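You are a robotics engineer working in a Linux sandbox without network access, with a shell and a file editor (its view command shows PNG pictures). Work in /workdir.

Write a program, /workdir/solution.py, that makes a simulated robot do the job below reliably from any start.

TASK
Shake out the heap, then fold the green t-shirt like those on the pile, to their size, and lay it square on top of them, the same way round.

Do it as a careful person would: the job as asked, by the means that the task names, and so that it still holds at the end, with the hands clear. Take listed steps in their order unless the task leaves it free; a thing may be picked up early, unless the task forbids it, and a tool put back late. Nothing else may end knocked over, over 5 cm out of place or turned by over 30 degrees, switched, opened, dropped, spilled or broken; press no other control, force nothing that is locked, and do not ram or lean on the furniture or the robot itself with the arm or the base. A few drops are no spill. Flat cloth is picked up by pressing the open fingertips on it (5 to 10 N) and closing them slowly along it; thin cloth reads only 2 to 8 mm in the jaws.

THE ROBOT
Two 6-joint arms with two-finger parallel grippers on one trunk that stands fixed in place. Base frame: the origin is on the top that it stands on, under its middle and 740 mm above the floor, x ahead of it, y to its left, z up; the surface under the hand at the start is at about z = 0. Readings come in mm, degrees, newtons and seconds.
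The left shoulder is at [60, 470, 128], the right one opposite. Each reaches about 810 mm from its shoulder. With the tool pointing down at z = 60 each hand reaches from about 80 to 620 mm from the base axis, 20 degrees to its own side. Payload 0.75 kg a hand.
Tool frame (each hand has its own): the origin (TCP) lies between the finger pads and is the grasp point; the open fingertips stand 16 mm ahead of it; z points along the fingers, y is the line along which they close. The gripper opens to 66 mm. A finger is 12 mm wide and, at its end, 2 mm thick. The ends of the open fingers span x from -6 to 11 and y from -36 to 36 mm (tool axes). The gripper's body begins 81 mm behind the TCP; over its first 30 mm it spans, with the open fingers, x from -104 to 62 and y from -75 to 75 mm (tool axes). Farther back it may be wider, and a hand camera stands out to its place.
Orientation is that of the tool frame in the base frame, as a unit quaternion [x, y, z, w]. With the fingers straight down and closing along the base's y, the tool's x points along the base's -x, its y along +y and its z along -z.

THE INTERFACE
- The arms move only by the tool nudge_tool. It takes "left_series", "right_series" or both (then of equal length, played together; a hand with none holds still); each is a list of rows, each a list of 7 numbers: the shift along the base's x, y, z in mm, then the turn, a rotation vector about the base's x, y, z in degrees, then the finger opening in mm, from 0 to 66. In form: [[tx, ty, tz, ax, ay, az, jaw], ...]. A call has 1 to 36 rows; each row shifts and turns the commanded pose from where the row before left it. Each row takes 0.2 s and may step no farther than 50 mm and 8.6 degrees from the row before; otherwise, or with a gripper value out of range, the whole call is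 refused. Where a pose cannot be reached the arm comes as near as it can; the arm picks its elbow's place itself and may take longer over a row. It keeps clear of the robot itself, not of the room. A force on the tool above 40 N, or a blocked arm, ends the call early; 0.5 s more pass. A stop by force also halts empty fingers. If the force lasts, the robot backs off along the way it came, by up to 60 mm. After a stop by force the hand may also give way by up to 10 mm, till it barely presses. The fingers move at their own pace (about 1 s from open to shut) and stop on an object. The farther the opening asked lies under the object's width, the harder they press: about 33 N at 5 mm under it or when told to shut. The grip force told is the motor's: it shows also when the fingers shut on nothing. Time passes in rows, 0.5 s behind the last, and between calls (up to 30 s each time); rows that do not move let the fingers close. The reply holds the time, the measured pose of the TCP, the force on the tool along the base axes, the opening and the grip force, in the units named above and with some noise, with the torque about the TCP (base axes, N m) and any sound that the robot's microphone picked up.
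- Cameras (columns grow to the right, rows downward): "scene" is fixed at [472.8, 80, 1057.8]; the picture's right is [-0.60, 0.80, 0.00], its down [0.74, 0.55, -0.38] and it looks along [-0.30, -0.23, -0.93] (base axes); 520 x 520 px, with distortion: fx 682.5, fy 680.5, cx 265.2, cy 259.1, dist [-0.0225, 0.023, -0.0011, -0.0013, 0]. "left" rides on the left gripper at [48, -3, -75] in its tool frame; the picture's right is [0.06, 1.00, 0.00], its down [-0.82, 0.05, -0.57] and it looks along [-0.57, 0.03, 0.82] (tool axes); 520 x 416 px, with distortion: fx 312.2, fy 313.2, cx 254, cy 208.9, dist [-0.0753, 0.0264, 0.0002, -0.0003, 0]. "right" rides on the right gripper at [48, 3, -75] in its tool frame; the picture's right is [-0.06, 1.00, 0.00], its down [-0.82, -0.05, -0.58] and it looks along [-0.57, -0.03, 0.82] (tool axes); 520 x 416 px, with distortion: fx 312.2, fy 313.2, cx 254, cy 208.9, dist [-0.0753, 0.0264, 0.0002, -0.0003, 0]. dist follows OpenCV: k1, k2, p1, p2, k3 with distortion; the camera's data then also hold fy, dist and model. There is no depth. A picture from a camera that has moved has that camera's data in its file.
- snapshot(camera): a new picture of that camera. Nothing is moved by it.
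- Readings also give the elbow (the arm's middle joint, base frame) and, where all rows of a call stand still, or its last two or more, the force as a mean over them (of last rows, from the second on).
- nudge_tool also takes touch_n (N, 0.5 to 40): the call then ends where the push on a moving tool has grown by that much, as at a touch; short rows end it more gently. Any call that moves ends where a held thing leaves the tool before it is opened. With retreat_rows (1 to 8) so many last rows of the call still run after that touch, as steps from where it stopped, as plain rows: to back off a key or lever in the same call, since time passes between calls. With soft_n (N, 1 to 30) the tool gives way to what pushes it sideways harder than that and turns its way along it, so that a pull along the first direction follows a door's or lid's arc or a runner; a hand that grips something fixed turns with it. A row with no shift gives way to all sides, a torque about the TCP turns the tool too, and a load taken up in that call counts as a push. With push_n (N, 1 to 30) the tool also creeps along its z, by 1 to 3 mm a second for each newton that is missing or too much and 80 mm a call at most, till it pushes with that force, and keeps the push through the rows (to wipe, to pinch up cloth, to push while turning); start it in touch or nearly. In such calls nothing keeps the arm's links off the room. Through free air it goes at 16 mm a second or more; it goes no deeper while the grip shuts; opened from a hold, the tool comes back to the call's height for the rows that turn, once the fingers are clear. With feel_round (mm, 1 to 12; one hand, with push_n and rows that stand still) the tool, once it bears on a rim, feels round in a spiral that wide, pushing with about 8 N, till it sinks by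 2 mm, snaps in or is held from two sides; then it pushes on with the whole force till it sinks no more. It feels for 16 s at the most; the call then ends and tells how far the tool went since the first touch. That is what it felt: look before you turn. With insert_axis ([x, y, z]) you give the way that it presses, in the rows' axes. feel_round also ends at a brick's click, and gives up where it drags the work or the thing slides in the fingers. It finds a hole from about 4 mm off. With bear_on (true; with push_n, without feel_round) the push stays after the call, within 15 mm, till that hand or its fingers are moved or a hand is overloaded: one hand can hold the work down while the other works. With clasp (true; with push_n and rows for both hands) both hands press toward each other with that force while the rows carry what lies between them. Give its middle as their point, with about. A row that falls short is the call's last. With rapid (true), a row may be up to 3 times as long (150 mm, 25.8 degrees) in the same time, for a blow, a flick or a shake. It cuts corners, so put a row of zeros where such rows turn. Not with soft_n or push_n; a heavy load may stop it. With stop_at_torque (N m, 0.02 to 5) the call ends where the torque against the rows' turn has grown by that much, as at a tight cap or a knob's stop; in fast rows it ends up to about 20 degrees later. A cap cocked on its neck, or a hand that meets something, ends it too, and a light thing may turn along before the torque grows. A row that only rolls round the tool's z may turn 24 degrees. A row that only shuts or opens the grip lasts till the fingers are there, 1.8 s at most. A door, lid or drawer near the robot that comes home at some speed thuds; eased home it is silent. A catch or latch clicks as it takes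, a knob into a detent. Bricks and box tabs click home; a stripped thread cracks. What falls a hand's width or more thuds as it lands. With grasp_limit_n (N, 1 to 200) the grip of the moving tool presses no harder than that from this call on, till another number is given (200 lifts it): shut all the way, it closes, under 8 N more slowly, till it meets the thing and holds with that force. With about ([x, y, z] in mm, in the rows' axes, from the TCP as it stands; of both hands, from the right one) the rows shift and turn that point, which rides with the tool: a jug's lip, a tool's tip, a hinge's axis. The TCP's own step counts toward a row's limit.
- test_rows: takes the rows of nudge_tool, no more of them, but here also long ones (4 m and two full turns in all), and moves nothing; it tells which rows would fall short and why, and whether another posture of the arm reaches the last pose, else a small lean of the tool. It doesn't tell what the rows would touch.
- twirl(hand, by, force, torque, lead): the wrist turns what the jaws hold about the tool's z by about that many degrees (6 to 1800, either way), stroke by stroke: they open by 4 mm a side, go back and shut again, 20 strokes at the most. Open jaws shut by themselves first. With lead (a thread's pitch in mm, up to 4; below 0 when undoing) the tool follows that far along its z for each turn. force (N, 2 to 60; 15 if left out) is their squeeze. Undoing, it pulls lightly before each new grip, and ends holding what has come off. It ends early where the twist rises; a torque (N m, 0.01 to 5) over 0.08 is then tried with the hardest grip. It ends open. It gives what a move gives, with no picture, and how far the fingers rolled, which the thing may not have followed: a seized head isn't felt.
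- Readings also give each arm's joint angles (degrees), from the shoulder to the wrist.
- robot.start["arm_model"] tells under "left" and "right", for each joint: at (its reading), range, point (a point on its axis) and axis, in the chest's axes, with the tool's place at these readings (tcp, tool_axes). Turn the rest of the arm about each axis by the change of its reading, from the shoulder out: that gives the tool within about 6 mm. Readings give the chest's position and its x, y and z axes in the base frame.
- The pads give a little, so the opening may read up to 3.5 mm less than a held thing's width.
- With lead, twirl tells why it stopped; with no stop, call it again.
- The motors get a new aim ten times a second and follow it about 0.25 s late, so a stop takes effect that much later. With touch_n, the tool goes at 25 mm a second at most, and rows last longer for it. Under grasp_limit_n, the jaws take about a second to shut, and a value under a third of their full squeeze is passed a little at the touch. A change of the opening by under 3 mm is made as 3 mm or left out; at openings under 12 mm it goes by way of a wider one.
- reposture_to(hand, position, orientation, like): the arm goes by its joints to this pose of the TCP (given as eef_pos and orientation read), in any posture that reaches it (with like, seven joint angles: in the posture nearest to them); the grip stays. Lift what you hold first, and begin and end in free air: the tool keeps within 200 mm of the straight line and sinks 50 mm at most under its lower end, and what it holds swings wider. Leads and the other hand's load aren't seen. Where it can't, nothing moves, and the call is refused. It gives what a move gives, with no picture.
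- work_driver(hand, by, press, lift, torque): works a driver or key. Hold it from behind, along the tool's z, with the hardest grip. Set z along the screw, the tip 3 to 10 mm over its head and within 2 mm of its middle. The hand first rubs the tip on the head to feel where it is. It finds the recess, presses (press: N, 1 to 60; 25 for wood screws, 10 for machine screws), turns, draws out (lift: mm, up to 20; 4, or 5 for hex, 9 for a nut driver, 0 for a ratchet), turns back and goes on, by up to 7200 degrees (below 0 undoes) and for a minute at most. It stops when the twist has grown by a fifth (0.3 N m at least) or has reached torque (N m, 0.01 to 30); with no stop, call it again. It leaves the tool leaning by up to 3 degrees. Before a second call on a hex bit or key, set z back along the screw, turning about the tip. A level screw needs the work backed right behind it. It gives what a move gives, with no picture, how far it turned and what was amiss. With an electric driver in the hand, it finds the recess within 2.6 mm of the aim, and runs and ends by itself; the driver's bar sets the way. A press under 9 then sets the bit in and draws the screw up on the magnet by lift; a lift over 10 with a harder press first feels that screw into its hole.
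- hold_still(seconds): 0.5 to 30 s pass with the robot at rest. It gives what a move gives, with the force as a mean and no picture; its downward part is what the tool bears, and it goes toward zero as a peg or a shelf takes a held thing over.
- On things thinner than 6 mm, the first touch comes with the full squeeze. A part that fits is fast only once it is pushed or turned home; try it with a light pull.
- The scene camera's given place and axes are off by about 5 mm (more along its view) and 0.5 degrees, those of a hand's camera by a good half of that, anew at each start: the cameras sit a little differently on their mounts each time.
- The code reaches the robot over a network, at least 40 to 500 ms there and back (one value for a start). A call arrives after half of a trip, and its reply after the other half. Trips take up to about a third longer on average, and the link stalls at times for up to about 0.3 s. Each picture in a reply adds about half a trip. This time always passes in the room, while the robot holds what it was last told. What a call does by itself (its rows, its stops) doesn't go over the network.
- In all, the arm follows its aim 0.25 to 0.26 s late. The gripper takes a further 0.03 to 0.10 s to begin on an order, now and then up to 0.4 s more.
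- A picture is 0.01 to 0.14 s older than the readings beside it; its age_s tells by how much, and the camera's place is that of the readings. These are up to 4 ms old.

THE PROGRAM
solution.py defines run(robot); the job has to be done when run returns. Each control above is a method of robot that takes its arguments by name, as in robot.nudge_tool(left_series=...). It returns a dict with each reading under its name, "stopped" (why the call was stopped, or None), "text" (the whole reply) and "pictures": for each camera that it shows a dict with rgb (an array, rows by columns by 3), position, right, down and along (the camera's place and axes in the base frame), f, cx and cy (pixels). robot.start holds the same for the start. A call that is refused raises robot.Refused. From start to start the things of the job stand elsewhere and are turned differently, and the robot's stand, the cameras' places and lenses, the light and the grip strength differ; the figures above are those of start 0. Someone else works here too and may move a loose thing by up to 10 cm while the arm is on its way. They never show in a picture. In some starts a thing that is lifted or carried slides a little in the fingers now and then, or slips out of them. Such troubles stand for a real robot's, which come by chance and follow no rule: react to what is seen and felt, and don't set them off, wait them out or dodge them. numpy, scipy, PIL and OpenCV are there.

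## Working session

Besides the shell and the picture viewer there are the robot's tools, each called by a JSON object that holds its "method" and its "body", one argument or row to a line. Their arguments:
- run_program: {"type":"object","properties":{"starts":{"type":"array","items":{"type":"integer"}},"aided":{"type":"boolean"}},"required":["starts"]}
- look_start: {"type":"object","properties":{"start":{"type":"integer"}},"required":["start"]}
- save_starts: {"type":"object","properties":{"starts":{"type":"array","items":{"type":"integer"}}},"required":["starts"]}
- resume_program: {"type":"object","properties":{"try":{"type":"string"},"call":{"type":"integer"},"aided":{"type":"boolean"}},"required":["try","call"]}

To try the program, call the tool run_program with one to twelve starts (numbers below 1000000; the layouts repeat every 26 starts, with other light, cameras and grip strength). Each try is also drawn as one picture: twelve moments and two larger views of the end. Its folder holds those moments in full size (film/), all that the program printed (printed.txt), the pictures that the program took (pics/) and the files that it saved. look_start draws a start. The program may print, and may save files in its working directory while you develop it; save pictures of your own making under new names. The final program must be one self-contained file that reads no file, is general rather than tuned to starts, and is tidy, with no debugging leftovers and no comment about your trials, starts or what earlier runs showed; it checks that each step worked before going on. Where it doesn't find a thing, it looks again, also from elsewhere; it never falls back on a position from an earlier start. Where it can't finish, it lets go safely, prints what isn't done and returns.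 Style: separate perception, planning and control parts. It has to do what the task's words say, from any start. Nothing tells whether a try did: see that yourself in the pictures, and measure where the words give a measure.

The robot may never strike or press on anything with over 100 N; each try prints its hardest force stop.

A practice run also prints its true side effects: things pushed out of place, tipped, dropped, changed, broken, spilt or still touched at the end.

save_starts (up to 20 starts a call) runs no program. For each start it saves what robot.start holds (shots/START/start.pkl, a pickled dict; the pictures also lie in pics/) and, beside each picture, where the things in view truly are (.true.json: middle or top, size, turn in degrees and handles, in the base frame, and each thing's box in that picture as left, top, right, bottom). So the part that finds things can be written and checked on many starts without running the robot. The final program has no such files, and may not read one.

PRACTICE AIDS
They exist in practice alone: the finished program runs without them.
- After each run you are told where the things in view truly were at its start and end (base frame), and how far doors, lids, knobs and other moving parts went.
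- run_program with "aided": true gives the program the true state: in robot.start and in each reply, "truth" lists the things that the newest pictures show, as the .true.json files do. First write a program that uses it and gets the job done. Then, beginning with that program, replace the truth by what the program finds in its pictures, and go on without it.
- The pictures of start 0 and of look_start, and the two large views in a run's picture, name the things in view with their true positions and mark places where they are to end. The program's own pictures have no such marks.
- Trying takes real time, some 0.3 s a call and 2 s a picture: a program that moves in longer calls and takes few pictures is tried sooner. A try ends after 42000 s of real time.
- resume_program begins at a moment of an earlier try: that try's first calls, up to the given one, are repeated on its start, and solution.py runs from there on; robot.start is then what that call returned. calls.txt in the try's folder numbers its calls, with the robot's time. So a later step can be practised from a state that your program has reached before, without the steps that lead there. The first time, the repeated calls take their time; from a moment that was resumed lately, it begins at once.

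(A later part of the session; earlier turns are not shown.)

```bash
cd /workdir; cat src/c_ways.py src/d_move.py
```

```text
# ----------------------------------------------------------------------------- planning: the cloth
# The shirt stays face up. A fold is made by lifting both ends of its line, so that the flap hangs
# down, and by laying the line down again on a slant, so that the flap trails under the rest.
# Each plan is a list of alternatives; an alternative gives a hold for each hand that takes part.

SHAKE_DEPTH = 100
SPREAD_SPAN, TIP_JAW = 442, 38  # between the pinches on the sleeves; the opening for a pinch at a corner

# The long folds.
LINE_JAW, LINE_INSET = 40, 20   # the opening for a pinch, and how far inside the edge it is set
HEM_DEEPER, TUCK_DEEPER = 8, 4  # how much deeper the hem is taken, for the first and the second side
LINE_LEAN, LINE_SWEEP = 0.4, 18
HEM_SPARE, SHOULDER_SPARE, TUCK_SPARE = -2, -3, 3  # how far outside the finished edge the lines are taken
TUCK_STRETCH = 3

# The cross fold.
STACK_JAW, STACK_BITE, LEAST_SPAN = 66, 22, 100  # the opening; how far it takes in a flap; between the pinches
STACK_LEAN, STACK_SWEEP, STACK_STRETCH, STACK_SPLAY, STACK_STIFFNESS = 0.5, 15, 7, 24, 20
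ROUNDING, TOP_SPARE = 2, 9  # the cloth that a long fold and the cross fold use up
END_SHORT = 32              # how far inside the pile's edge the fingers let go

BOARD_RIM, BOARD_GYRATION = 18, 92  # how far the pile's board stands out, and its radius of gyration

# Ways of the fingertips, as (distance ahead of where they end, height).
SPREAD_WAY = [(-110, 375), (-195, 325), (-195, 275), (-140, 218), (-70, 182), (10, 167), (95, 164), (80, 128),
              (50, 82), (22, 44), (0, 14)]
SIDE_WAY = [(-260, 360), (-305, 325), (-280, 262), (-225, 200), (-168, 140), (-113, 88), (-65, 50), (-30, 26), (0, 12)]
HEM_WAY = [(-300, 465), (-345, 430), (-320, 360), (-255, 270), (-180, 180), (-110, 100), (-50, 42), (0, 12)]
TUCK_WAY = [(0, 0), (-12, 35), (-35, 80), (-70, 122), (-120, 158), (-168, 170), (-160, 142), (-120, 108), (-80, 70),
            (-45, 40), (-20, 22), (0, 12)]
PEEL_WAY = [(0, 0), (-5, 45), (-18, 100), (-35, 160), (-50, 220), (-50, 270)]
STACK_WAY = [(-190, 268), (-189, 240), (-186, 215), (-171, 191), (-150, 167), (-118, 132), (-84, 96), (-48, 58),
             (-20, 33), (0, 20)]
DRAG_WAY = [(-1, 500), (-0.9, 430), (-0.7, 320), (-0.48, 200), (-0.26, 90), (-0.11, 35), (0, 15)]  # in lengths


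@dataclass
class Hang:
    """How the shirt hangs between the hands, and how they lay it down."""

    span: float
    height: float
    shakes: int
    way: list
    lean: float = 0.0
    sweep: float = 0.0


HEM_HANG = Hang(HEM_WIDTH - 25, 470, 2, HEM_WAY)


def spread_hang(higher):
    return Hang(SPREAD_SPAN, 395, 2, [(x, z + higher * (120 < z < 200)) for x, z in SPREAD_WAY])


def line_hang(length):
    return Hang(length - 2 * LINE_INSET, 395, 1, SIDE_WAY, LINE_LEAN, LINE_SWEEP)


def either_way(first, second):
    return [dict(zip(HANDS, pair)) for pair in ((first, second), (second, first))]


def trailing(count, last, lean):
    """A lean that grows over the last points of a track."""
    return np.r_[np.zeros(count - last), np.linspace(0, 1, last)][:, None] * lean


def tip_grip(shirt, tip, depth=20):
    """A pinch just inside a corner, with its ridge pointing into the cloth."""
    inward = shirt.inward(tip)
    return Hold(at([tip + depth * inward], 0), heading(inward), inward, TIP_JAW)


def line_grip(end, inward, deeper=0):
    """A pinch through both faces of the shirt, just inside one end of a fold line."""
    return Hold(at([end + (LINE_INSET + deeper) * inward], 0), heading(inward), inward, LINE_JAW + deeper,
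                stiffness=2, thinnest=2.3)


def led(grip, shift):
    """The grip with a first move close above the table."""
    return replace(grip, track=np.vstack([grip.track, grip.track + at(shift, 15)]))


def plan_hang(grips, goal, hang):
    """Lifts the shirt by a left and a right grip, spreads it, and lays it down along the goal's axis."""
    starts, lead = np.array([grip.track[-1, :2] for grip in grips]), len(grips[0].track) - 1
    middle, span = starts.mean(0), norm(starts[0] - starts[1])
    leftward = goal.across * np.sign(goal.across[1])
    swing = wrap(heading(leftward) - heading(starts[0] - starts[1]))
    top = np.array([285, goal.origin[1]])
    shares = np.array([0, 0, 0.08, 0.22, 0.38, 0.54, 0.7, 0.86, 1, 1])
    heights = np.r_[np.linspace(0, hang.height, len(shares) - 1), hang.height]
    loose = 0.88 * hang.span
    spans = np.r_[span + (loose - span) * shares[:-1] ** (1.5 if span < loose else 0.3), hang.span]
    middles = middle + (top - middle) * shares[:, None]
    progress = np.r_[np.zeros(lead), shares, np.ones(len(hang.way))]

    def hold(grip, side, shift):
        outward = side * direction(heading(leftward) - swing * (1 - progress))
        lift = at(middles + outward[lead:-len(hang.way)] * spans[:, None] / 2, heights)
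        lay = [at(goal.world((x, 0)) + (shift, 0) + outward[-1] * (hang.span - 12 * (z > 250)) / 2, z)
               for x, z in hang.way]
        turn = swing + wrap(heading(-outward[0]) - heading(grip.inward))
        lean = -0.35 * progress[:, None] * outward + trailing(len(progress), 5, -hang.lean * goal.along)
        return replace(grip, track=np.vstack([grip.track, lift[1:], lay]), turn=turn * progress, lean=lean,
                       sways=[(lead + len(lift) - 1, (0, 0, -SHAKE_DEPTH))], price=abs(shift) / 3,
                       sweep=at(hang.sweep * goal.along, 3))

    return [{hand: hold(grip, SIDE[hand], shift) for hand, grip in zip(HANDS, grips)} for shift in (0, 25, -25)]


def plan_drag(hand, grip, start, end):
    """Lifts the shirt high by one point and lays it out in a line, so that its farthest corner lies at the start."""
    lay = np.array([at(end + share * (end - start), z) for share, z in DRAG_WAY])
    shares = np.linspace(0, 1, 9)[:-1, None]
    track = np.vstack([grip.track[0] + (lay[0] - grip.track[0]) * shares ** (2, 2, 1), lay])
    return {hand: replace(grip, track=track, stiffness=0.5, sways=[(len(shares), (0, 0, -SHAKE_DEPTH))])}


def plan_tuck(grips, outward):
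    """Raises a fold line until its flap hangs free, and lays it back where it was, with the flap under it."""
    distance, height = np.transpose(TUCK_WAY)
    holds = []
    for grip in grips:
        stretch = TUCK_STRETCH * np.minimum(np.arange(len(height)) / 3, 1)[:, None] * grip.inward
        track = at(grip.track[0, :2] + distance[:, None] * outward - stretch, height)
        holds.append(replace(grip, track=track, lean=trailing(len(track), 5, -LINE_LEAN * outward),
                             sweep=at(LINE_SWEEP * outward, 3)))
    return either_way(*holds)


def slid(pile, distance, turn):
    """The pile's box after it has gone this far to its left, along an arc that turns it."""
    return pile.moved(distance * direction(pile.angle + 90 + turn / 2), turn)


def plan_push(hand, pile, distance, turn):
    """Slides the pile by the edge of its board, with the open fingertips on the table."""
    way = np.sign(distance)
    contact = np.array([np.clip(np.radians(turn) / distance * BOARD_GYRATION ** 2, -60, 60),
                        -way * (pile.size[1] / 2 + BOARD_RIM + 6)])
    shares = np.array([0, 0, 0.33, 0.67, 1])
    boards = [slid(pile, share * distance, share * turn) for share in shares]
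    track = at([board.world(contact) for board in boards], 0)
    track[0, :2] -= 30 * way * pile.across
    return [{hand: Hold(track, pile.angle + 90, None, OPEN, turn * shares, 0.33 * way * pile.across,
                       stiffness=60, sweep=at(-25 * way * boards[-1].across, 15))}]


def cross_fold(strip, pile):
    """A frame on the middle of the strip's cross fold, facing the hem, and how far to either side to pinch.

    The pinches take in the inner edges of the flaps, where those hang in balance with their sleeves.
    """
    box = Box(strip.outline, -90)
    star = box.local(strip.star)
    middle = Frame(box.world((star[0] + COLLAR_AHEAD - pile.size[0] - TOP_SPARE, 0)), box.angle + 90)
    centre = middle.local(MAP_POINTS[strip.print].mean(0))[0] - PRINT_ASIDE
    edges = np.array([middle.local(strip.end(middle, 0, way))[0] for way in (-1, 1)])
    reach = np.clip(2 * abs(edges - centre) + 2 * ROUNDING - BODY_WIDTH / 2 + STACK_BITE, 25, 70)
    pinches = centre + (-1, 1) * (reach + max(0, LEAST_SPAN - reach.sum()) / 2)
    return Frame(middle.world((edges.mean(), 0)), box.angle + 180), edges.mean() - pinches


def plan_stacking(start, pinches, pile):
    """Lifts the strip by its cross fold and lays it on the pile, collar first, with the hem end under it."""
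    end = Frame(pile.world((END_SHORT - pile.size[0] / 2, 0)), pile.angle + 180)
    turn = wrap(end.angle - start.angle)
    rise = np.array([at(start.world((x, 0)), z + 3) for x, z in PEEL_WAY])
    lay = np.array([at(end.world((x, 0)), z + PILE_TOP) for x, z in STACK_WAY])
    swing = np.linspace(at(rise[-1], lay[0, 2]), lay[0], 6)[:-1]
    progress = np.r_[np.zeros(len(rise)), np.linspace(0, 1, 6)[:-1], np.ones(len(lay))]
    raised = np.minimum(np.arange(len(progress)) / 3, 1)
    holds = []
    for aside in pinches:
        outward = np.sign(aside) * direction(start.angle + 90 + turn * progress)
        track = np.vstack([rise, swing, lay]) + at((abs(aside) + STACK_STRETCH * raised[:, None]) * outward, 0)
        lean = trailing(len(track), 5, -STACK_LEAN * end.along) - 0.7 * raised[:, None] * outward
        holds.append(Hold(track, heading(-outward[0]), outward[0], STACK_JAW, turn * progress, lean,
                          STACK_SPLAY * raised, STACK_STIFFNESS, thinnest=4.4, sweep=at(STACK_SWEEP * end.along, 3),
                          peek=at(25 * outward[0], 0)))
    return either_way(*holds)


# ----------------------------------------------------------------------------- control

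OPEN, EMPTY, RELEASE = 66.0, 1.0, 12.0  # openings: the widest, the most that empty fingers read, what frees the cloth
PRESS, FULL_GRIP = 7.0, 200             # newtons: on the cloth for a pinch; the grip limit that is none
MOST_ROWS, MOST_LAG = 36, 36


class Hands:
    """Moves the hands and keeps track of what they were last told."""

    def __init__(self, robot, planner):
        self.robot, self.planner, self.reading = robot, planner, robot.start
        self.aim = {hand: self.pose(hand) for hand in HANDS}
        self.jaw = {hand: OPEN for hand in HANDS}

    def pose(self, hand):
        axes = Rotation.from_quat([self.reading[hand + "_orientation"]]).as_matrix()
        return poses_of(self.reading[hand + "_eef_pos"] + TIP * axes[:, :, 2], axes)[0]

    def holds(self, hand):
        return self.jaw[hand] == 0 and self.reading[hand + "_grip_width"] > EMPTY

    def strain(self):
        """By how much the hands are nearer together than they were told to be."""
        return norm(np.subtract(*self.aim.values())[:3]) - norm(np.subtract(*map(self.pose, HANDS))[:3])

    def camera(self, name):
        return Camera(self.robot.snapshot(camera=name)["pictures"][name], name in HANDS)

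    def rows(self, hand, poses):
        poses = np.vstack([self.aim[hand], poses])
        axes = axes_of(poses)
        turns = Rotation.from_matrix(axes[1:] @ np.swapaxes(axes[:-1], 1, 2)).as_rotvec(degrees=True)
        shifts = np.diff(poses[:, :3] - TIP * axes[:, :, 2], axis=0)
        return np.c_[shifts, turns, np.full(len(shifts), self.jaw[hand])].tolist()

    def play(self, poses, **options):
        """Sends one row for each pose. A hand that falls short of one goes on from there, and catches up by degrees."""
        while any(map(len, poses.values())):
            series = {hand + "_series": self.rows(hand, way[:MOST_ROWS]) for hand, way in poses.items()}
            self.reading = self.robot.nudge_tool(**series, **options)
            if self.reading["stopped"]:
                self.aim.update({hand: self.pose(hand) for hand in poses})
                raise Setback(self.reading["stopped"])
            shortfalls = re.findall(r"(left|right) hand out of reach\D*(\d+).*?short by ([\d.]+)", self.reading["text"])
            done = min((int(row) for _, row, _ in shortfalls), default=MOST_ROWS)
            self.aim.update({hand: way[:done][-1] for hand, way in poses.items()})
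            poses = {hand: way[done:] for hand, way in poses.items()}
            for hand, _, gap in shortfalls:
                miss = self.pose(hand) - self.aim[hand]
                miss = np.r_[float(gap) * unit(miss[:3]), wrap(miss[3:])]
                made_up = np.arange(1, len(poses[hand]) + 1) / max(norm(miss[:3]) / 3, norm(miss[3:]) / 0.6, 1)
                self.aim[hand] = self.aim[hand] + miss
                poses[hand] = poses[hand] + miss * np.maximum(1 - made_up, 0)[:, None]
            if any(float(gap) > 40 for _, _, gap in shortfalls):
                raise Setback("a pose was out of reach")

    def move(self, waypoints, step=44.0, **options):
        """Goes through the waypoints together, by this many mm a row at most."""
        ways = {hand: np.vstack([self.aim[hand], way]) for hand, way in waypoints.items()}
        lengths = []
        for way in ways.values():
            way[:, 3] = np.unwrap(way[:, 3], period=360)
            axes = Rotation.from_matrix(axes_of(way))
            turns = np.degrees((axes[1:] * axes[:-1].inv()).magnitude())
            lengths += [norm(np.diff(way[:, :3], axis=0)) / step, turns / 7.5]
        clock = np.r_[0, np.cumsum(np.max(lengths, axis=0) + 1e-6)]
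        ticks = np.linspace(0, clock[-1], int(clock[-1]) + 2)[1:]
        self.play({hand: np.transpose([np.interp(ticks, clock, column) for column in way.T])
                   for hand, way in ways.items()}, **options)

    def settle(self, goals):
        """Makes up for what the soft joints leave the fingertips short of their goals."""
        errors = {hand: goal[:2] - self.pose(hand)[:2] for hand, goal in goals.items()}
        if max(map(norm, errors.values())) > 3:
            self.move({hand: shifted(self.aim[hand], np.clip(error, -12, 12)) for hand, error in errors.items()})

    def unwind(self, hand):
        """Takes a hand to its resting place by its joints, if its arm is not in the posture that is planned with."""
        rest = self.planner.rest(hand)
        joints = np.insert(self.planner.arms[hand].solve([self.pose(hand), rest])[0], 2, 0, axis=1)
        joints[:, ::2] *= -SIDE[hand]  # the left arm reads as the mirror image of the right one
        planned, resting = joints
        if abs(planned - self.reading[hand + "_joint angles"]).max() > 90:
            self.get_clear([hand])
            axes = axes_of(rest)[0]
            position, orientation = rest[:3] - TIP * axes[:, 2], Rotation.from_matrix(axes).as_quat()
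            self.reading = self.robot.reposture_to(hand=hand, position=position.tolist(),
                                                   orientation=orientation.tolist(), like=resting.tolist())
            self.aim[hand] = self.pose(hand) if self.reading["stopped"] else rest

    def travel(self, goals):
        """Takes the hands to these poses through free air."""
        for hand in goals:
            self.unwind(hand)
        goals = {h: goal for h, goal in goals.items() if norm(goal[:3] - self.aim[h][:3]) > 1
                 or norm(wrap(goal[3:] - self.aim[h][3:])) > 1}
        self.jaw.update({hand: OPEN for hand in goals if not self.holds(hand)})
        for route in self.planner.routes(self.aim, goals):
            self.move(route)

    def rest(self, **others):
        """Takes the hands out of the scene camera's view, but for those that are given another pose."""
        self.travel({hand: others.get(hand, self.planner.rest(hand)) for hand in HANDS})
        for hand in set(HANDS) - set(others):
            astray = self.aim[hand] - self.pose(hand)
            if norm(astray[:3]) > 18 or norm(wrap(astray[3:])) > 5:
                self.aim[hand] = shifted(self.pose(hand), (0, 0, 7))

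    def work_jaws(self, jaws, rows=1, **options):
        self.jaw.update(jaws)
        self.play({hand: np.tile(self.aim[hand], (rows, 1)) for hand in jaws}, **options)

    def press(self, jaws):
        """Lets the open fingertips sink until they bear on the cloth."""
        for _ in range(4):
            before = {hand: self.pose(hand)[2] for hand in jaws}
            self.work_jaws(jaws, rows=2, push_n=PRESS)
            if all(self.reading[h + "_ft_force"][2] > PRESS or before[h] - self.pose(h)[2] < 1 for h in jaws):
                return

    def touch(self, poses, jaws):
        """Sets the open fingertips down at these poses and presses them on."""
        goals = {hand: shifted(pose, (0, 0, 3) - 7 * axes_of(pose)[0, :, 2]) for hand, pose in poses.items()}
        self.jaw.update(jaws)
        self.move({hand: [shifted(goal, (0, 0, 25)), goal] for hand, goal in goals.items()}, step=14)
        self.settle(goals)
        self.press(jaws)

    def ease(self, hands):
        """Takes note of how far pressing has moved the fingertips."""
        for hand in hands:
            pointing = axes_of(self.aim[hand])[0, :, 2]
            self.aim[hand] = shifted(self.aim[hand], pointing * ((self.pose(hand) - self.aim[hand])[:3] @ pointing))

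    def pinch(self, poses, holds):
        """Shuts the fingertips on the cloth, and again a little farther on where they caught too little."""
        waiting = list(poses)
        for attempt in range(4):
            jaws = {hand: holds[hand].jaw for hand in waiting}
            if attempt:
                self.work_jaws(jaws)
            self.touch({hand: shifted(poses[hand], 6 * attempt * holds[hand].inward) for hand in waiting}, jaws)
            self.work_jaws(dict.fromkeys(waiting, 0), push_n=PRESS)
            self.ease(waiting)
            waiting = [hand for hand in waiting if not self.holds(hand)
                       or attempt < 2 and self.reading[hand + "_grip_width"] < holds[hand].thinnest]
            if not waiting:
                return
        raise Setback("the fingers did not get the cloth")

    def loosen(self, hand, force):
        """Eases a grip to this force for a moment."""
        try:
            self.work_jaws({hand: 0}, rows=4, grasp_limit_n=force)
        finally:
            self.work_jaws({hand: 0}, grasp_limit_n=FULL_GRIP)

    def check_grips(self, hands):
        if not all(map(self.holds, hands)):
            raise Setback("the cloth slipped out of the fingers")

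    def carry(self, waypoints, step=30.0):
        self.check_grips(waypoints)
        self.move(waypoints, step)
        self.check_grips(waypoints)

    def steer(self, goals):
        """Carries the cloth to these poses, making up for what the soft joints leave the hands short."""
        for _ in range(3):
            lags = {hand: np.clip(self.aim[hand][:3] - self.pose(hand)[:3], -MOST_LAG, MOST_LAG) for hand in goals}
            self.carry({hand: shifted(goal, lags[hand]) for hand, goal in goals.items()})
            if all(norm(goal[:3] - self.pose(hand)[:3]) < 5 for hand, goal in goals.items()):
                return

    def shake(self, times):
        stroke = np.array([-1, -1, 0, 0] * times)[:, None] * (0, 0, SHAKE_DEPTH, 0, 0, 0)
        self.play({hand: self.aim[hand] + stroke for hand in filter(self.holds, HANDS)}, rapid=True)

    def let_go(self, retreats):
        self.work_jaws({hand: self.reading[hand + "_grip_width"] + RELEASE for hand in retreats})
        self.move(retreats, step=20)

    def get_clear(self, hands=HANDS):
        """Sets down whatever is still held, opens the fingers and raises them off the cloth."""
        for hand in filter(self.holds, hands):
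            low = np.tile(self.aim[hand], (12, 1))
            low[:, 2] = np.linspace(low[0, 2], min(low[0, 2], 40), len(low))
            slack = self.planner.slack(hand, low)[0]
            with suppress(Setback):
                self.move({hand: low[np.logical_and.accumulate(slack >= min(slack[0], 0))]})
        for hand in hands:
            if self.jaw[hand] == 0:
                with suppress(Setback):
                    self.work_jaws({hand: 30})
            if self.aim[hand][2] < APPROACH:
                homeward = unit(self.planner.arms[hand].shoulder[:2] - self.aim[hand][:2])
                raised = [shifted(self.aim[hand], at(back * homeward, APPROACH - self.aim[hand][2]))
                          for back in (0, 25, -25, 50, -50)]
                with suppress(Setback):
                    self.move({hand: max(raised, key=lambda pose: min(self.planner.slack(hand, pose)[0][0], 20))})
```

```bash
cd /workdir; cat tools/pk.py; cat tools/make.py; cat src/dev.py
```

```text
"""pk.py runs: every packet: strip, pinches, how it lies"""
import sys,glob,re,ast,numpy as np
ev=ast.literal_eval
def packets(run):
    for d in sorted(glob.glob(f'/workdir/runs/{run}_start*/log.txt')):
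        s=int(d.split('start')[1].split('/')[0]); t=open(d).read()
        for k,m in enumerate(re.finditer(r'seen over (\[.*?\]) (\[.*?\]) fill \S+ star (\[.*?\])\n\s*FIT \[.*?\] (\d+) (\w+) (\w+)',t)):
            pre=t[:m.start()]; W=[ev(w) for w in re.findall(r'WIDTHS (.*)',pre[pre.rindex('STEP fold_second'):])]; c=re.findall(r'CROSS \[.*?\] \S+ (\[.*?\]) box (\[.*?\]) star (\[.*?\])',pre)[-1]
            size=ev(re.findall(r'PILE #\d+ \(\[.*?\], \S+ (\[.*?\])',pre[:pre.rindex('STEP fold_first')])[-1]); size2=ev(re.findall(r'PILE #\d+ \(\[.*?\], \S+ (\[.*?\])',pre)[-1])
            a,b,st=map(ev,m.groups()[:3]); tail=pre[pre.rindex('CROSS'):]; sh=re.findall(r' w(\d+\.\d)',re.findall(r'carry #.*',tail)[-1])
            yield dict(s=s,k=k,B=s%26 in(1,7,8,15,19,21),size=size,size2=size2,W1=W[0],W=W[-1],pinch=ev(c[0]),box=ev(c[1]),sl=ev(c[2])[1],over=[a[0],b[0],a[1],b[1]],star=st,poke=int(m[4]),ok=m[6]=='True',w=sh,pre=pre,tail=tail,d=d[:-8],n=pre.count('seen over')+1)
if __name__=='__main__':
    P=[p for r in sys.argv[1:] for p in packets(r)]
    for p in sorted(P,key=lambda p:p['B']): print(f"{p['s']}/{p['n']}",'AB'[p['B']],p['s']%26,*[str(p[k]).replace(' ','').replace("'",'') for k in('size','size2','W','pinch','sl','w','over','star','poke')],'ok' if p['ok'] else 'NO')
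"""make.py final | make.py [start='python statements' ...] : builds solution.py (with logging unless final)"""
import sys,pickle,glob
src=''.join(open(f).read() for f in sorted(glob.glob('/workdir/src/?_*.py')))
if sys.argv[1:]!=['final']:
    K={}; R=None
    if sys.argv[1:2]==['resume']: R=sys.argv[2]; del sys.argv[1:]
    H=None
    if sys.argv[1:2]==['hash']: H=sys.argv[2:]; del sys.argv[1:]
    for a in sys.argv[1:]:
        s,v=a.split('=',1); p=pickle.load(open(f'/workdir/shots/{s}/start.pkl','rb'))['pictures']
        K[round(float(p['left']['f']*7+p['scene']['f']+3*p['scene']['position'][0]),1)]=v
    assert len(K)==len(sys.argv)-1
    src+=''.join(open(f).read() for f in glob.glob('/workdir/src/exp.py'))+open('/workdir/src/dev.py').read()+f'_KEYS={K!r}; _RESUME={R!r}; _HASH={H!r}\n'; print([int(a.split('=')[0]) for a in sys.argv[1:]])
open('/workdir/solution.py','w').write(src)


# ============================ development only
import time as _time, json as _json, traceback as _tb
_log=open('log.txt','w'); _t0=_time.time(); _S={'n':0,'truth':[]}
def log(*a): print(*a,file=_log,flush=True)
def _I(v): return np.round(np.array(v,float)).astype(int).tolist()
class _Robot:
    def __init__(s,r): s.r=r; s.start=r.start; s.Refused=r.Refused; s.keep(r.start)
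    def keep(s,l):
        for t in l.get('truth') or []:
            k=t['name']+('top' if t['name'].startswith('folded') and t['centre'][2]>30 else ''); _S[k]=t
        return l
    def nudge_tool(s,**k):
        l=s.keep(s.r.nudge_tool(**k)); _S['n']+=1
        for ln in l['text'].split('\n'):
            if not any(k in ln.split(':')[0] for k in('clock','eef','orient','ft_','grip_w','finger_f','joint angles','joints allow','elbow','chest','mean force','so far')): log('     !',ln[:200])
        return l
    def reposture_to(s,**k):
        log('REPOSTURE',k['hand']); _S['n']+=1; l=s.r.reposture_to(**k); log('   ',l[k['hand']+'_joint angles'],l['stopped']); return l
    def snapshot(s,**k):
        _S['n']+=1; return s.keep(s.r.snapshot(**k))
def _tee():
    t=_S.get('green t-shirt')
    if t:
        K=np.array(t['corners'])[:,:2]
        log('     tee own',_I(t['own_corners']),'neck',_I(t['neck']),'open',t['lies_open'],'top',t['top_z'],'corners',_I(K),'sides',_I(norm(K-np.roll(K,1,0))))
def _pile():
    t=_S.get('folded green t-shirttop')
    return (_I(t['centre'][:2]),wrap(t['yaw']+90)) if t else None
def _wrap(cls,name,after=None,before=None):
    f=getattr(cls,name) if cls else globals()[name]
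    def g(*a,**k):
        if before: before(*a,**k)
        t=_time.process_time()
        try: r=f(*a,**k)
        except (Setback,GiveUp) as e:
            if not getattr(e,'told',0): log('SETBACK in',name,':',e); e.told=1
            raise
        _S['cpu']=_time.process_time()-t
        if after: after(r,*a,**k)
        return r
    if cls: setattr(cls,name,g)
    else: globals()[name]=g
def _show(tag):
    def f(r,s,*a,**k):
        l=s.reading; o='%s #%d t%.1f w%.0f'%(tag,_S['n'],l['clock'],_time.time()-_t0)
        for h in (a[0] if a and isinstance(a[0],dict) else HANDS): o+=' | %s %s c%s F%s w%.1f'%(h[0],_I(s.pose(h)[:3]),_I(np.r_[s.aim[h][:3],wrap(s.aim[h][3:])]),_I(l[h+'_ft_force']),l[h+'_grip_width'])+('/%.0f'%l[h+'_finger_force'] if tag=='  shut' else '')
        log(o.replace(', ',','))
    return f
for _n in('let_go','carry','shake','settle','press'): _wrap(Hands,_n,_show(_n))
_wrap(Hands,'work_jaws',lambda r,s,j,**k: _show('  shut')(r,s,j) if min(j.values())==0 else None)
_wrap(Hands,'play'); _wrap(Hands,'travel'); _wrap(Job,'take'); _wrap(Eyes,'offset'); _wrap(Eyes,'from_above')
_wrap(None,'register',lambda r,c,tip,v,f,*a,**k: log('  register #%d'%_S['n'],_I(tip),None if r[0] is None else _I(r[0]),'agree %.2f cpu %.1f'%(r[1],_S['cpu'])))
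_wrap(None,'local_offset',lambda r,c,v,f,e: log('  offset #%d'%_S['n'],_I(f),_I(r[0]),'exp',_I(e),'agree %.2f'%r[1],_I(_S['green t-shirt']['neck']) if 'green t-shirt' in _S else ''))
_wrap(Planner,'carry',lambda r,s,holds: log('  plan cost %.1f cpu %.1f'%(r[0],_S['cpu']),*[(h[0],_I(np.r_[w[2,:2],wrap(w[2,3:])]),_I(np.r_[w[-2,:2],wrap(w[-2,3:])])) for h,w in r[1].items()]))
_wrap(Options,'__init__',lambda r,s,p,h,hold: [log('    blocked',h,i,_I(s.poses[i,0,:3]),_I((FORBIDDEN-c.min())/100)) for i,c in enumerate(s.costs) if c.min()>=FORBIDDEN])
_wrap(Eyes,'find_shirt',lambda r,s,*a: (log('LOOK #%d'%_S['n'],*(('centre',_I(r.centre),'area',_I(area(r.mask)),'print',_I(area(r.print)),'star',None if r.star is None else _I(r.star),'diag',_I(norm(np.subtract(*r.diagonal())))) if r else ('NONE',))),_tee()))
_wrap(Eyes,'sight_pile',lambda r,*a: log('PILE #%d'%_S['n'],r and (_I(r.box.origin),round(r.box.angle,1),_I(r.box.size),'star',_I(r.box.local(r.top.star)),len(r.top.hidden)),'true',_pile()))
_wrap(Eyes,'find_pile',lambda r,*a: log('PILE close',_I(r.origin),round(r.angle,1),'true',_pile()))
def _top(r,s):
    b=s.sighting.box; L=b.local(r.outline); _S['k']=_S.get('k',0)+1
    log('TOP #%d'%_S['n'],'pile',_pile()); _tee(); log('     seen','over',_I(L.max(0)-b.size/2),_I(-L.min(0)-b.size/2),'fill %.2f'%(area(r.mask)/Box(r.outline,0).size.prod()),'star',None if r.star is None else _I(b.local(r.star)))
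    A,B=np.meshgrid(np.arange(160,-160,-1.),np.arange(150,-150,-1.),indexing='ij'); c=copy.copy(_S['cam']); G=globals(); keep=G['MAP_POINTS']; G['MAP_POINTS']=b.world(np.dstack([A,B]))
    im=c.top_view(r.view.height)[0][...,::-1].copy(); G['MAP_POINTS']=keep
    cv2.polylines(im,[np.round((160,150)-b.local(s.sighting.top.outline))[:,::-1].astype(np.int32)],True,(0,0,255),1); cv2.imwrite('top_%d.png'%_S['k'],im)
_wrap(Eyes,'top_of_pile',_top)
_wrap(Hands,'camera',lambda r,*a:_S.update(cam=r))
_wrap(None,'cross_fold',lambda r,s,p: log('CROSS',_I(r[0].origin),round(r[0].angle,1),_I(r[1]),'box',_I(Box(s.outline,-90).size),'star',_I(r[0].local(s.star))))
for _n in('drag_by_corner','hang_by_corners','check_pile','hang_by_sleeves','take_off_pile','recover','fold_first_side','fold_second_side','stack','push_pile'):
    _wrap(Job,_n,before=lambda *a,_n=_n,**k: _step(_n))
_LIMIT=10000
def _step(n):
    log('STEP',n); _S['step']=n; _S['watch']=n in('stack','push_pile')
    if n[:4] in('drag','hang','take','fold') and _time.time()-_t0>_LIMIT: raise GiveUp('dev time limit')
_wrap(Job,'folded_so_far',lambda r,*a: log('     WIDTHS',[_I(np.ptp([f.local(r[0].end(f,0,w))[0] for w in(1,-1)])) for f in [Frame(r[0].star+d*r[1].along,r[1].angle+90) for d in(-320,-230,-140,-60,20)]]))
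_wrap(Eyes,'star_under',lambda r,s,h,p: log('     star',h,None if r is None else _I(r if not _pile() else Frame(*_pile()).local(r)),_I(s.hands.aim[h][3:])))
_wrap(None,'printed_things',lambda r,c,z: c.on_hand or not _pile() or [log('     star scene',_I(Frame(*_pile()).local(t.star)),_I(Box(t.outline,_pile()[1]).angle-_pile()[1]),len(t.hidden)) for t in r if t.star is not None and norm(t.star-_pile()[0])<80])
_wrap(Job,'trial_pull'); _wrap(Hands,'strain',lambda r,s: log('     strain %.0f'%r))
_wrap(Fit,'__init__',lambda r,s,t,b: log('     FIT',_I(s.shift),_I(s.poking),s.folded,s.square,'print',area(t.print)))
def _save(r,*a):
    if r:
        import pickle,gzip; _S['look']='look_%03d'%_S['n']; _S['im']=im=r.view.rgb[...,::-1].copy(); im[~r.view.seen]//=2; cv2.imwrite(_S['look']+'.png',im)
        cv2.imwrite(_S['look']+'m.png',(r.view.green*100+r.view.seen*50).astype(np.uint8))
_wrap(Eyes,'find_shirt',_save)
def _mark(s,poses,holds):
    for h,o in holds.items(): cv2.circle(_S['im'],_I((o.track[0,:2]-MAP_CORNER)/CELL),3,(0,0,255) if h=='right' else (255,0,0),-1)
    cv2.imwrite(_S['look']+'g.png',_S['im'])
_wrap(Hands,'pinch',before=_mark)
for _n in [n for n in list(globals()) if n.startswith('plan_') and n!='plan_drag']:
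    _wrap(None,_n,before=lambda *a,_n=_n,**k: log(_n.upper(),*[(_I(x.origin),round(x.angle,1),_I(getattr(x,'size',0))) if isinstance(x,Frame) else _I(x) for x in a if not isinstance(x,(Cloth,str,Hang,Hold,dict)) and not (isinstance(x,list) and isinstance(x[0],Hold))]))
def _hanging(r,s,w,*a,**k):
    if not _S.get('watch') or 'green t-shirt' not in _S: return
    s.robot.snapshot(camera='scene'); t=_S.get('green t-shirt')
    a,b=(s.pose(h)[:3] for h in HANDS); f=Frame((a+b)[:2]/2,heading(a-b)-90); L=lambda P:_I(np.c_[f.local(np.array(P)[:,:2]),np.array(P)[:,2:]])
    log('     HANG',L(t['corners']),'own',L(t['own_corners']),'neck',L([t['neck']]))
_wrap(Hands,'carry',_hanging)
_DROP=None
def _drop(r,s,*a,**k):
    global _DROP
    if _DROP and _S.get('step')==_DROP[0] and min(s.aim[h][2] for h in _DROP[1:])>150:
        hs=_DROP[1:]; _DROP=None; log('DROP',hs); s.work_jaws(dict.fromkeys(hs,25),rows=3); s.work_jaws(dict.fromkeys(hs,0),rows=3)
_wrap(Hands,'carry',_drop)
_REJECT=0
def _rej(r,s,*a):
    global _REJECT
    if _REJECT: _REJECT-=1; s.square=False; log('DROP forced reject')
_wrap(Fit,'__init__',_rej)
_FORCE=0
_ends=Cloth.ends
def _e(s):
    global _FORCE
    r=_ends(s)
    if _FORCE: _FORCE-=1; return None
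    return r
Cloth.ends=_e
def _resume(r):
    st=r.start=dict(r.start); log('RESUME',[k for k in st if 'left' not in k and 'right' not in k],list(st['pictures']))
    st['pictures']={h:r.snapshot(camera=h)['pictures'][h] for h in HANDS}
    st.setdefault('arm_model',{h:{'point':[0,[60,470*SIDE[h],0]]} for h in HANDS})
    job=Job(r); job.lifted=True
    def pile(x,y,a): job.planner.pile=Box(Frame((x,y),a).world([(110,91),(-110,91),(-110,-91),(110,-91)]),a)
    def offsets(l,r): job.eyes.offsets={'left':[np.array(l,float)],'right':[np.array(r,float)]}
    G=globals(); G.update(job=job,pile=pile,offsets=offsets); log(_RESUME)
    try: exec(_RESUME,G)
    except Exception as e: log(_tb.format_exc()); print('CRASH',repr(e)[:150])
_run=run
def run(robot):
    if _RESUME: return _resume(_Robot(robot))
    if _HASH:
        p=robot.start['pictures']; v=_HASH[int(round(p['left']['f']*10+p['scene']['f']*10))%len(_HASH)]; log('VARIANT',v); exec(v,globals())
    if _KEYS:
        p=robot.start['pictures']; k=p['left']['f']*7+p['scene']['f']+3*p['scene']['position'][0]
        v=_KEYS[min(_KEYS,key=lambda q:abs(q-k))]; log('VARIANT',v); exec(v,globals())
    r=_Robot(robot)
    try: _run(r)
    except Exception as e: log(_tb.format_exc()); print('CRASH',repr(e)[:150])
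    r.snapshot(camera='scene'); log('END #%d'%_S['n'],'pile',_pile()); _tee()
```

```bash
cd /workdir/tools; export OMP_NUM_THREADS=1; ls ../runs | cut -c1-3 | uniq | tr '\n' ' '; echo; python pk.py 035 036; cat tri2.py; cat side2.py
```

```text
004 005 006 007 008 009 010 011 013 014 015 016 017 018 019 020 021 022 023 024 025 026 027 028 029 030 035 036 
15557/1 A 9 [219,183] [223,181] [174,170,170,172,178] [53,-47] -6 [6.5,6.5] [5,-6,26,3] [36,23] 11 ok
237/1 A 3 [222,180] [215,180] [185,183,180,179,179] [60,-41] -14 [6.8,6.2] [0,2,22,-2] [21,24] 8 ok
42522/1 A 12 [217,179] [215,178] [172,168,166,166,172] [45,-55] 0 [5.8,5.5] [5,-7,10,15] [34,5] 11 ok
53056/1 A 16 [214,179] [217,178] [169,165,165,165,165] [45,-55] 10 [5.3,6.1] [2,-4,22,0] [33,5] 14 ok
70872/1 A 22 [218,178] [218,179] [186,170,158,158,156] [48,-52] 10 [6.2,4.3] [-1,1,7,9] [35,-19] 10 ok
71290/1 A 24 [220,181] [221,181] [188,182,174,174,178] [46,-54] 1 [6.1,6.3] [5,3,13,1] [34,7] 13 ok
73057/1 A 23 [226,186] [224,186] [190,185,179,178,179] [55,-45] -11 [5.4,4.8] [5,0,24,-4] [47,14] 12 ok
91381/1 A 17 [217,182] [218,178] [176,176,172,174,174] [59,-41] -15 [5.3,6.3] [10,-2,22,11] [37,19] 15 ok
118063/1 A 23 [227,186] [226,187] [194,182,182,184,188] [53,-49] -5 [6.0,5.7] [6,4,23,10] [41,20] 15 ok
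118063/3 A 23 [226,187] [225,185] [174,185,179,183,185] [55,-45] -8 [4.4,2.6] [10,4,24,17] [38,14] 17 NO
118063/5 A 23 [225,185] [225,187] [198,194,194,190,190] [62,-67] 1 [6.2,4.7] [4,8,18,23] [41,-11] 15 NO
138318/1 A 24 [222,182] [222,182] [186,182,182,190,206] [59,-49] -9 [5.9,5.2] [1,8,11,31] [36,9] 14 NO
138318/3 A 24 [222,182] [222,182] [187,183,177,177,183] [43,-57] 5 [6.3,6.3] [7,4,15,-3] [39,21] 13 ok
140338/1 A 16 [217,181] [220,182] [185,179,171,169,167] [58,-42] -12 [6.5,6.8] [-1,15,11,26] [24,19] 13 NO
140338/3 A 16 [221,182] [217,181] [178,182,182,190,196] [57,-50] -12 [7.2,6.8] [5,6,18,20] [35,11] 16 ok
142466/1 A 12 [219,182] [222,182] [188,178,172,170,170] [46,-54] 0 [6.6,6.4] [1,1,9,6] [41,3] 8 ok
145213/1 A 3 [221,182] [220,183] [182,168,156,156,160] [48,-52] 5 [6.8,5.4] [3,10,22,19] [27,2] 15 NO
145213/3 A 3 [220,183] [221,182] [182,174,160,154,162] [47,-53] 3 [6.5,6.8] [12,2,14,7] [41,2] 13 ok
189382/1 A 24 [220,181] [220,180] [180,172,168,168,172] [48,-52] -4 [6.3,5.7] [9,7,14,5] [36,0] 13 ok
189382/3 A 24 [220,180] [220,181] [174,170,164,172,184] [49,-51] -2 [6.9,6.3] [-2,5,15,10] [29,9] 11 ok
27437/1 B 7 [214,178] [211,175] [182,176,166,164,170] [45,-55] 3 [7.3,6.8] [-7,11,8,6] [30,-12] 10 ok
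54905/1 B 19 [224,182] [222,182] [200,190,182,180,198] [58,-42] -18 [6.3,5.9] [-4,14,14,12] [27,12] 10 ok
59808/1 B 8 [221,182] [220,182] [184,185,183,181,182] [61,-46] -13 [6.2,6.0] [-8,20,24,16] [17,-2] 11 ok
61953/1 B 21 [217,180] [217,181] [190,184,180,176,190] [59,-41] -20 [6.3,5.1] [-2,19,10,15] [21,20] 12 ok
139823/1 B 21 [221,183] [219,183] [184,180,176,172,172] [53,-47] -8 [6.3,6.3] [-8,26,17,0] [22,16] 9 NO
139823/4 B 21 [219,183] [220,183] [180,201,205,197,205] [50,-55] -25 [6.9,3.3] [9,0,30,29] [41,28] 12 NO
143769/1 B 15 [217,181] [218,181] [168,168,172,178,198] [50,-50] -6 [6.7,6.6] [0,8,12,11] [37,1] 12 ok
151107/1 B 21 [220,181] [219,181] [191,181,177,175,179] [46,-54] 0 [5.5,5.8] [-8,21,21,10] [30,-3] 12 ok
151107/3 B 21 [219,181] [220,181] [172,172,172,176,190] [49,-51] -1 [4.8,5.3] [0,20,13,10] [31,-16] 11 ok
168299/1 B 1 [225,189] [226,191] [175,189,197,201,209] [66,-63] -10 [5.3,6.8] [-2,27,27,17] [22,-6] 11 NO
168299/3 B 1 [226,191] [226,190] [88,184,182,184,196] [57,-45] -10 [6.2,5.5] [0,18,7,17] [34,-22] 10 ok
192193/1 B 1 [224,189] [225,191] [173,186,198,202,208] [57,-55] -18 [6.2,4.3] [15,4,33,23] [44,31] 14 NO
192193/3 B 1 [225,191] [224,189] [194,190,182,176,188] [56,-50] -6 [5.9,5.9] [-2,11,12,-1] [30,9] 12 ok
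193949/1 B 15 [218,181] [219,181] [184,174,170,170,180] [56,-44] -10 [6.3,6.8] [-5,10,18,0] [24,26] 12 ok
"""tri2.py runs: overhang of each packet's side by hand and scene camera"""
import sys,glob,re,ast,json,cv2,numpy as np
from rec import G
from pk import packets
def cam(f):
    j=json.load(open(f[:-4]+'.json')); j['rgb']=cv2.imread(f)[...,::-1].copy(); return G['Camera'](j,'scene' not in f)
def pics(d): return sorted((int(re.search(r'(\d+)_',f.split('/')[-1])[1]),f) for f in glob.glob(d+'/pics/*.png'))
def top(c,z,near):
    v=G['TopView'](c,z); return min((G['Cloth'](v,g) for g in G['regions'](v.green,12000)),key=lambda t:G['norm'](t.centre-near),default=None)
def views(p):
    P=pics(p['d']); n=int(re.findall(r'TOP #(\d+)',p['pre'])[-1]); m=re.findall(r'PILE #(\d+) \((\[.*?\]), (\S+),',p['pre'])[-1]; k=int(m[0])
    H=[f for i,f in P if i==n][0]; b=cam(H); bare=min([cam(f) for i,f in P if k-8<=i<=k and f[-8:]==H[-8:]],key=lambda c:G['norm'](c.position-b.position))
    S0=[f for i,f in P if i>k and 'scene' in f][0]; S1=[f for i,f in P if i>n and 'scene' in f][0]
    t=open(p['d']+'/log.txt').read()[len(p['pre']):]; pushed='push_pile' in re.split('LOOK|END',t)[0]
    return bare,b,cam(S0),None if pushed else cam(S1),np.array(ast.literal_eval(m[1])),float(m[2])
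if __name__=='__main__':
  A=[]
  for p in [p for r in sys.argv[1:] for p in packets(r)]:
    h0,h1,s0,s1,c,a=views(p)
    if s1 is None: continue
    F=G['Frame'](c,a); ext=lambda t:np.r_[F.local(t.outline).max(0),-F.local(t.outline).min(0)][[0,2,1,3]]
    T=[top(s0,40,c),top(s1,40,c),top(s1,65,c)]
    if None in T or max(len(t.hidden) for t in T)>250 or G['norm'](T[0].centre-c)>80: continue
    e=ext(T[0]); s40,s65=ext(T[1])-e,ext(T[2])-e; eh=ext(top(h0,40,c)); h40,h65=ext(top(h1,40,c))-eh,ext(top(h1,65,c))-eh
    o=[]
    for i in range(4):
        dh,ds=h40[i]-h65[i],s40[i]-s65[i]
        if abs(dh-ds)>6: u=(s65[i]-h65[i])/(dh-ds); o.append('%.0f>%.0f@%.0f'%(h65[i],h65[i]+u*dh,65-25*u)); A.append([i,h65[i],h65[i]+u*dh,65-25*u])
        else: o.append('%.0f>?'%h65[i])
    print(f"{p['s']}/{p['n']}",'AB'[p['B']],*o,'size',np.round([e[0]+e[1],e[2]+e[3]]),p['size2'])
  A=np.array(A)
  for i in range(4): print(i,(A[:,0]==i).sum(),np.median(A[A[:,0]==i],0).round(0))
import sys,glob,re,ast,numpy as np
from rec import G,load
A=[]; ev=ast.literal_eval
for run in sys.argv[1:]:
    for d in sorted(glob.glob(f'/workdir/runs/{run}_start*')):
        t=open(d+'/log.txt').read(); m=re.search(r'STEP fold_second_side\n.*?LOOK #(\d+) c',t,re.S)
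        if not m: continue
        pre=t[:m.start()]; k=re.findall(r'LOOK #(\d+) c',pre)[-1]; f1=pre[pre.rindex('STEP fold_first'):]
        c=load(f'{d}/look_{int(m[1]):03d}.png')
        if c.star is None: continue
        e=c.long_edge(-90,-1); K=c.collar(e.angle); a=e.local(c.star)[1]; a2=e.local(K.origin)[1] if K else a-6
        hem=e.local(c.extreme(G['unit'](e.across-1.3*e.along)))[1]-152
        c=load(f'{d}/look_{int(k):03d}.png'); E=c.sleeve_tips() and c.ends()
        if not E: continue
        K=E[1]; F=G['Frame'](c.star,K.angle); tips=[K.local(c.extreme(K.along,K.world((0,s*54)),30)) for s in(1,-1)]
        offs=[(ev(a_),ev(b),ev(x),float(g)) for a_,b,x,g in re.findall(r'offset #\d+ (\[.*?\]) (\[.*?\]) exp (\[.*?\]) agree (\S+)',f1)][-1]
        p=ev(re.findall(r'shut #.*r (\[.*?\])',f1.split('strain')[0])[-1]); P=K.local(np.array(p[:2])+offs[1]); s=[float(x) for x in re.findall(r'strain (\S+)',f1)]
        A.append([(a+a2+6)/2,tips[0][1]-tips[1][1],tips[1][1],K.local(c.star)[1],-K.local(c.star)[0],P[1],P[0],(np.array(offs[1])-offs[2])@K.across,offs[3]*100,max(s)-s[0]>22,hem]); print(run,d.split('start')[1].rjust(5),np.round(A[-1]).astype(int))
A=np.array(A,float); print('a tipdist neartip starlat starback pinchlat pinchalong offdiff agree loosen hem'); print(A.mean(0).round(1),A.std(0).round(1),np.corrcoef(A.T)[0].round(2),sep='\n')
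X=np.c_[A[:,[1,3,4,5,6,9]]-A[:,[1,3,4,5,6,9]].mean(0),np.ones(len(A))]; w=np.linalg.lstsq(X,A[:,0],rcond=None)[0]; print(w.round(2),(A[:,0]-X@w).std())
```

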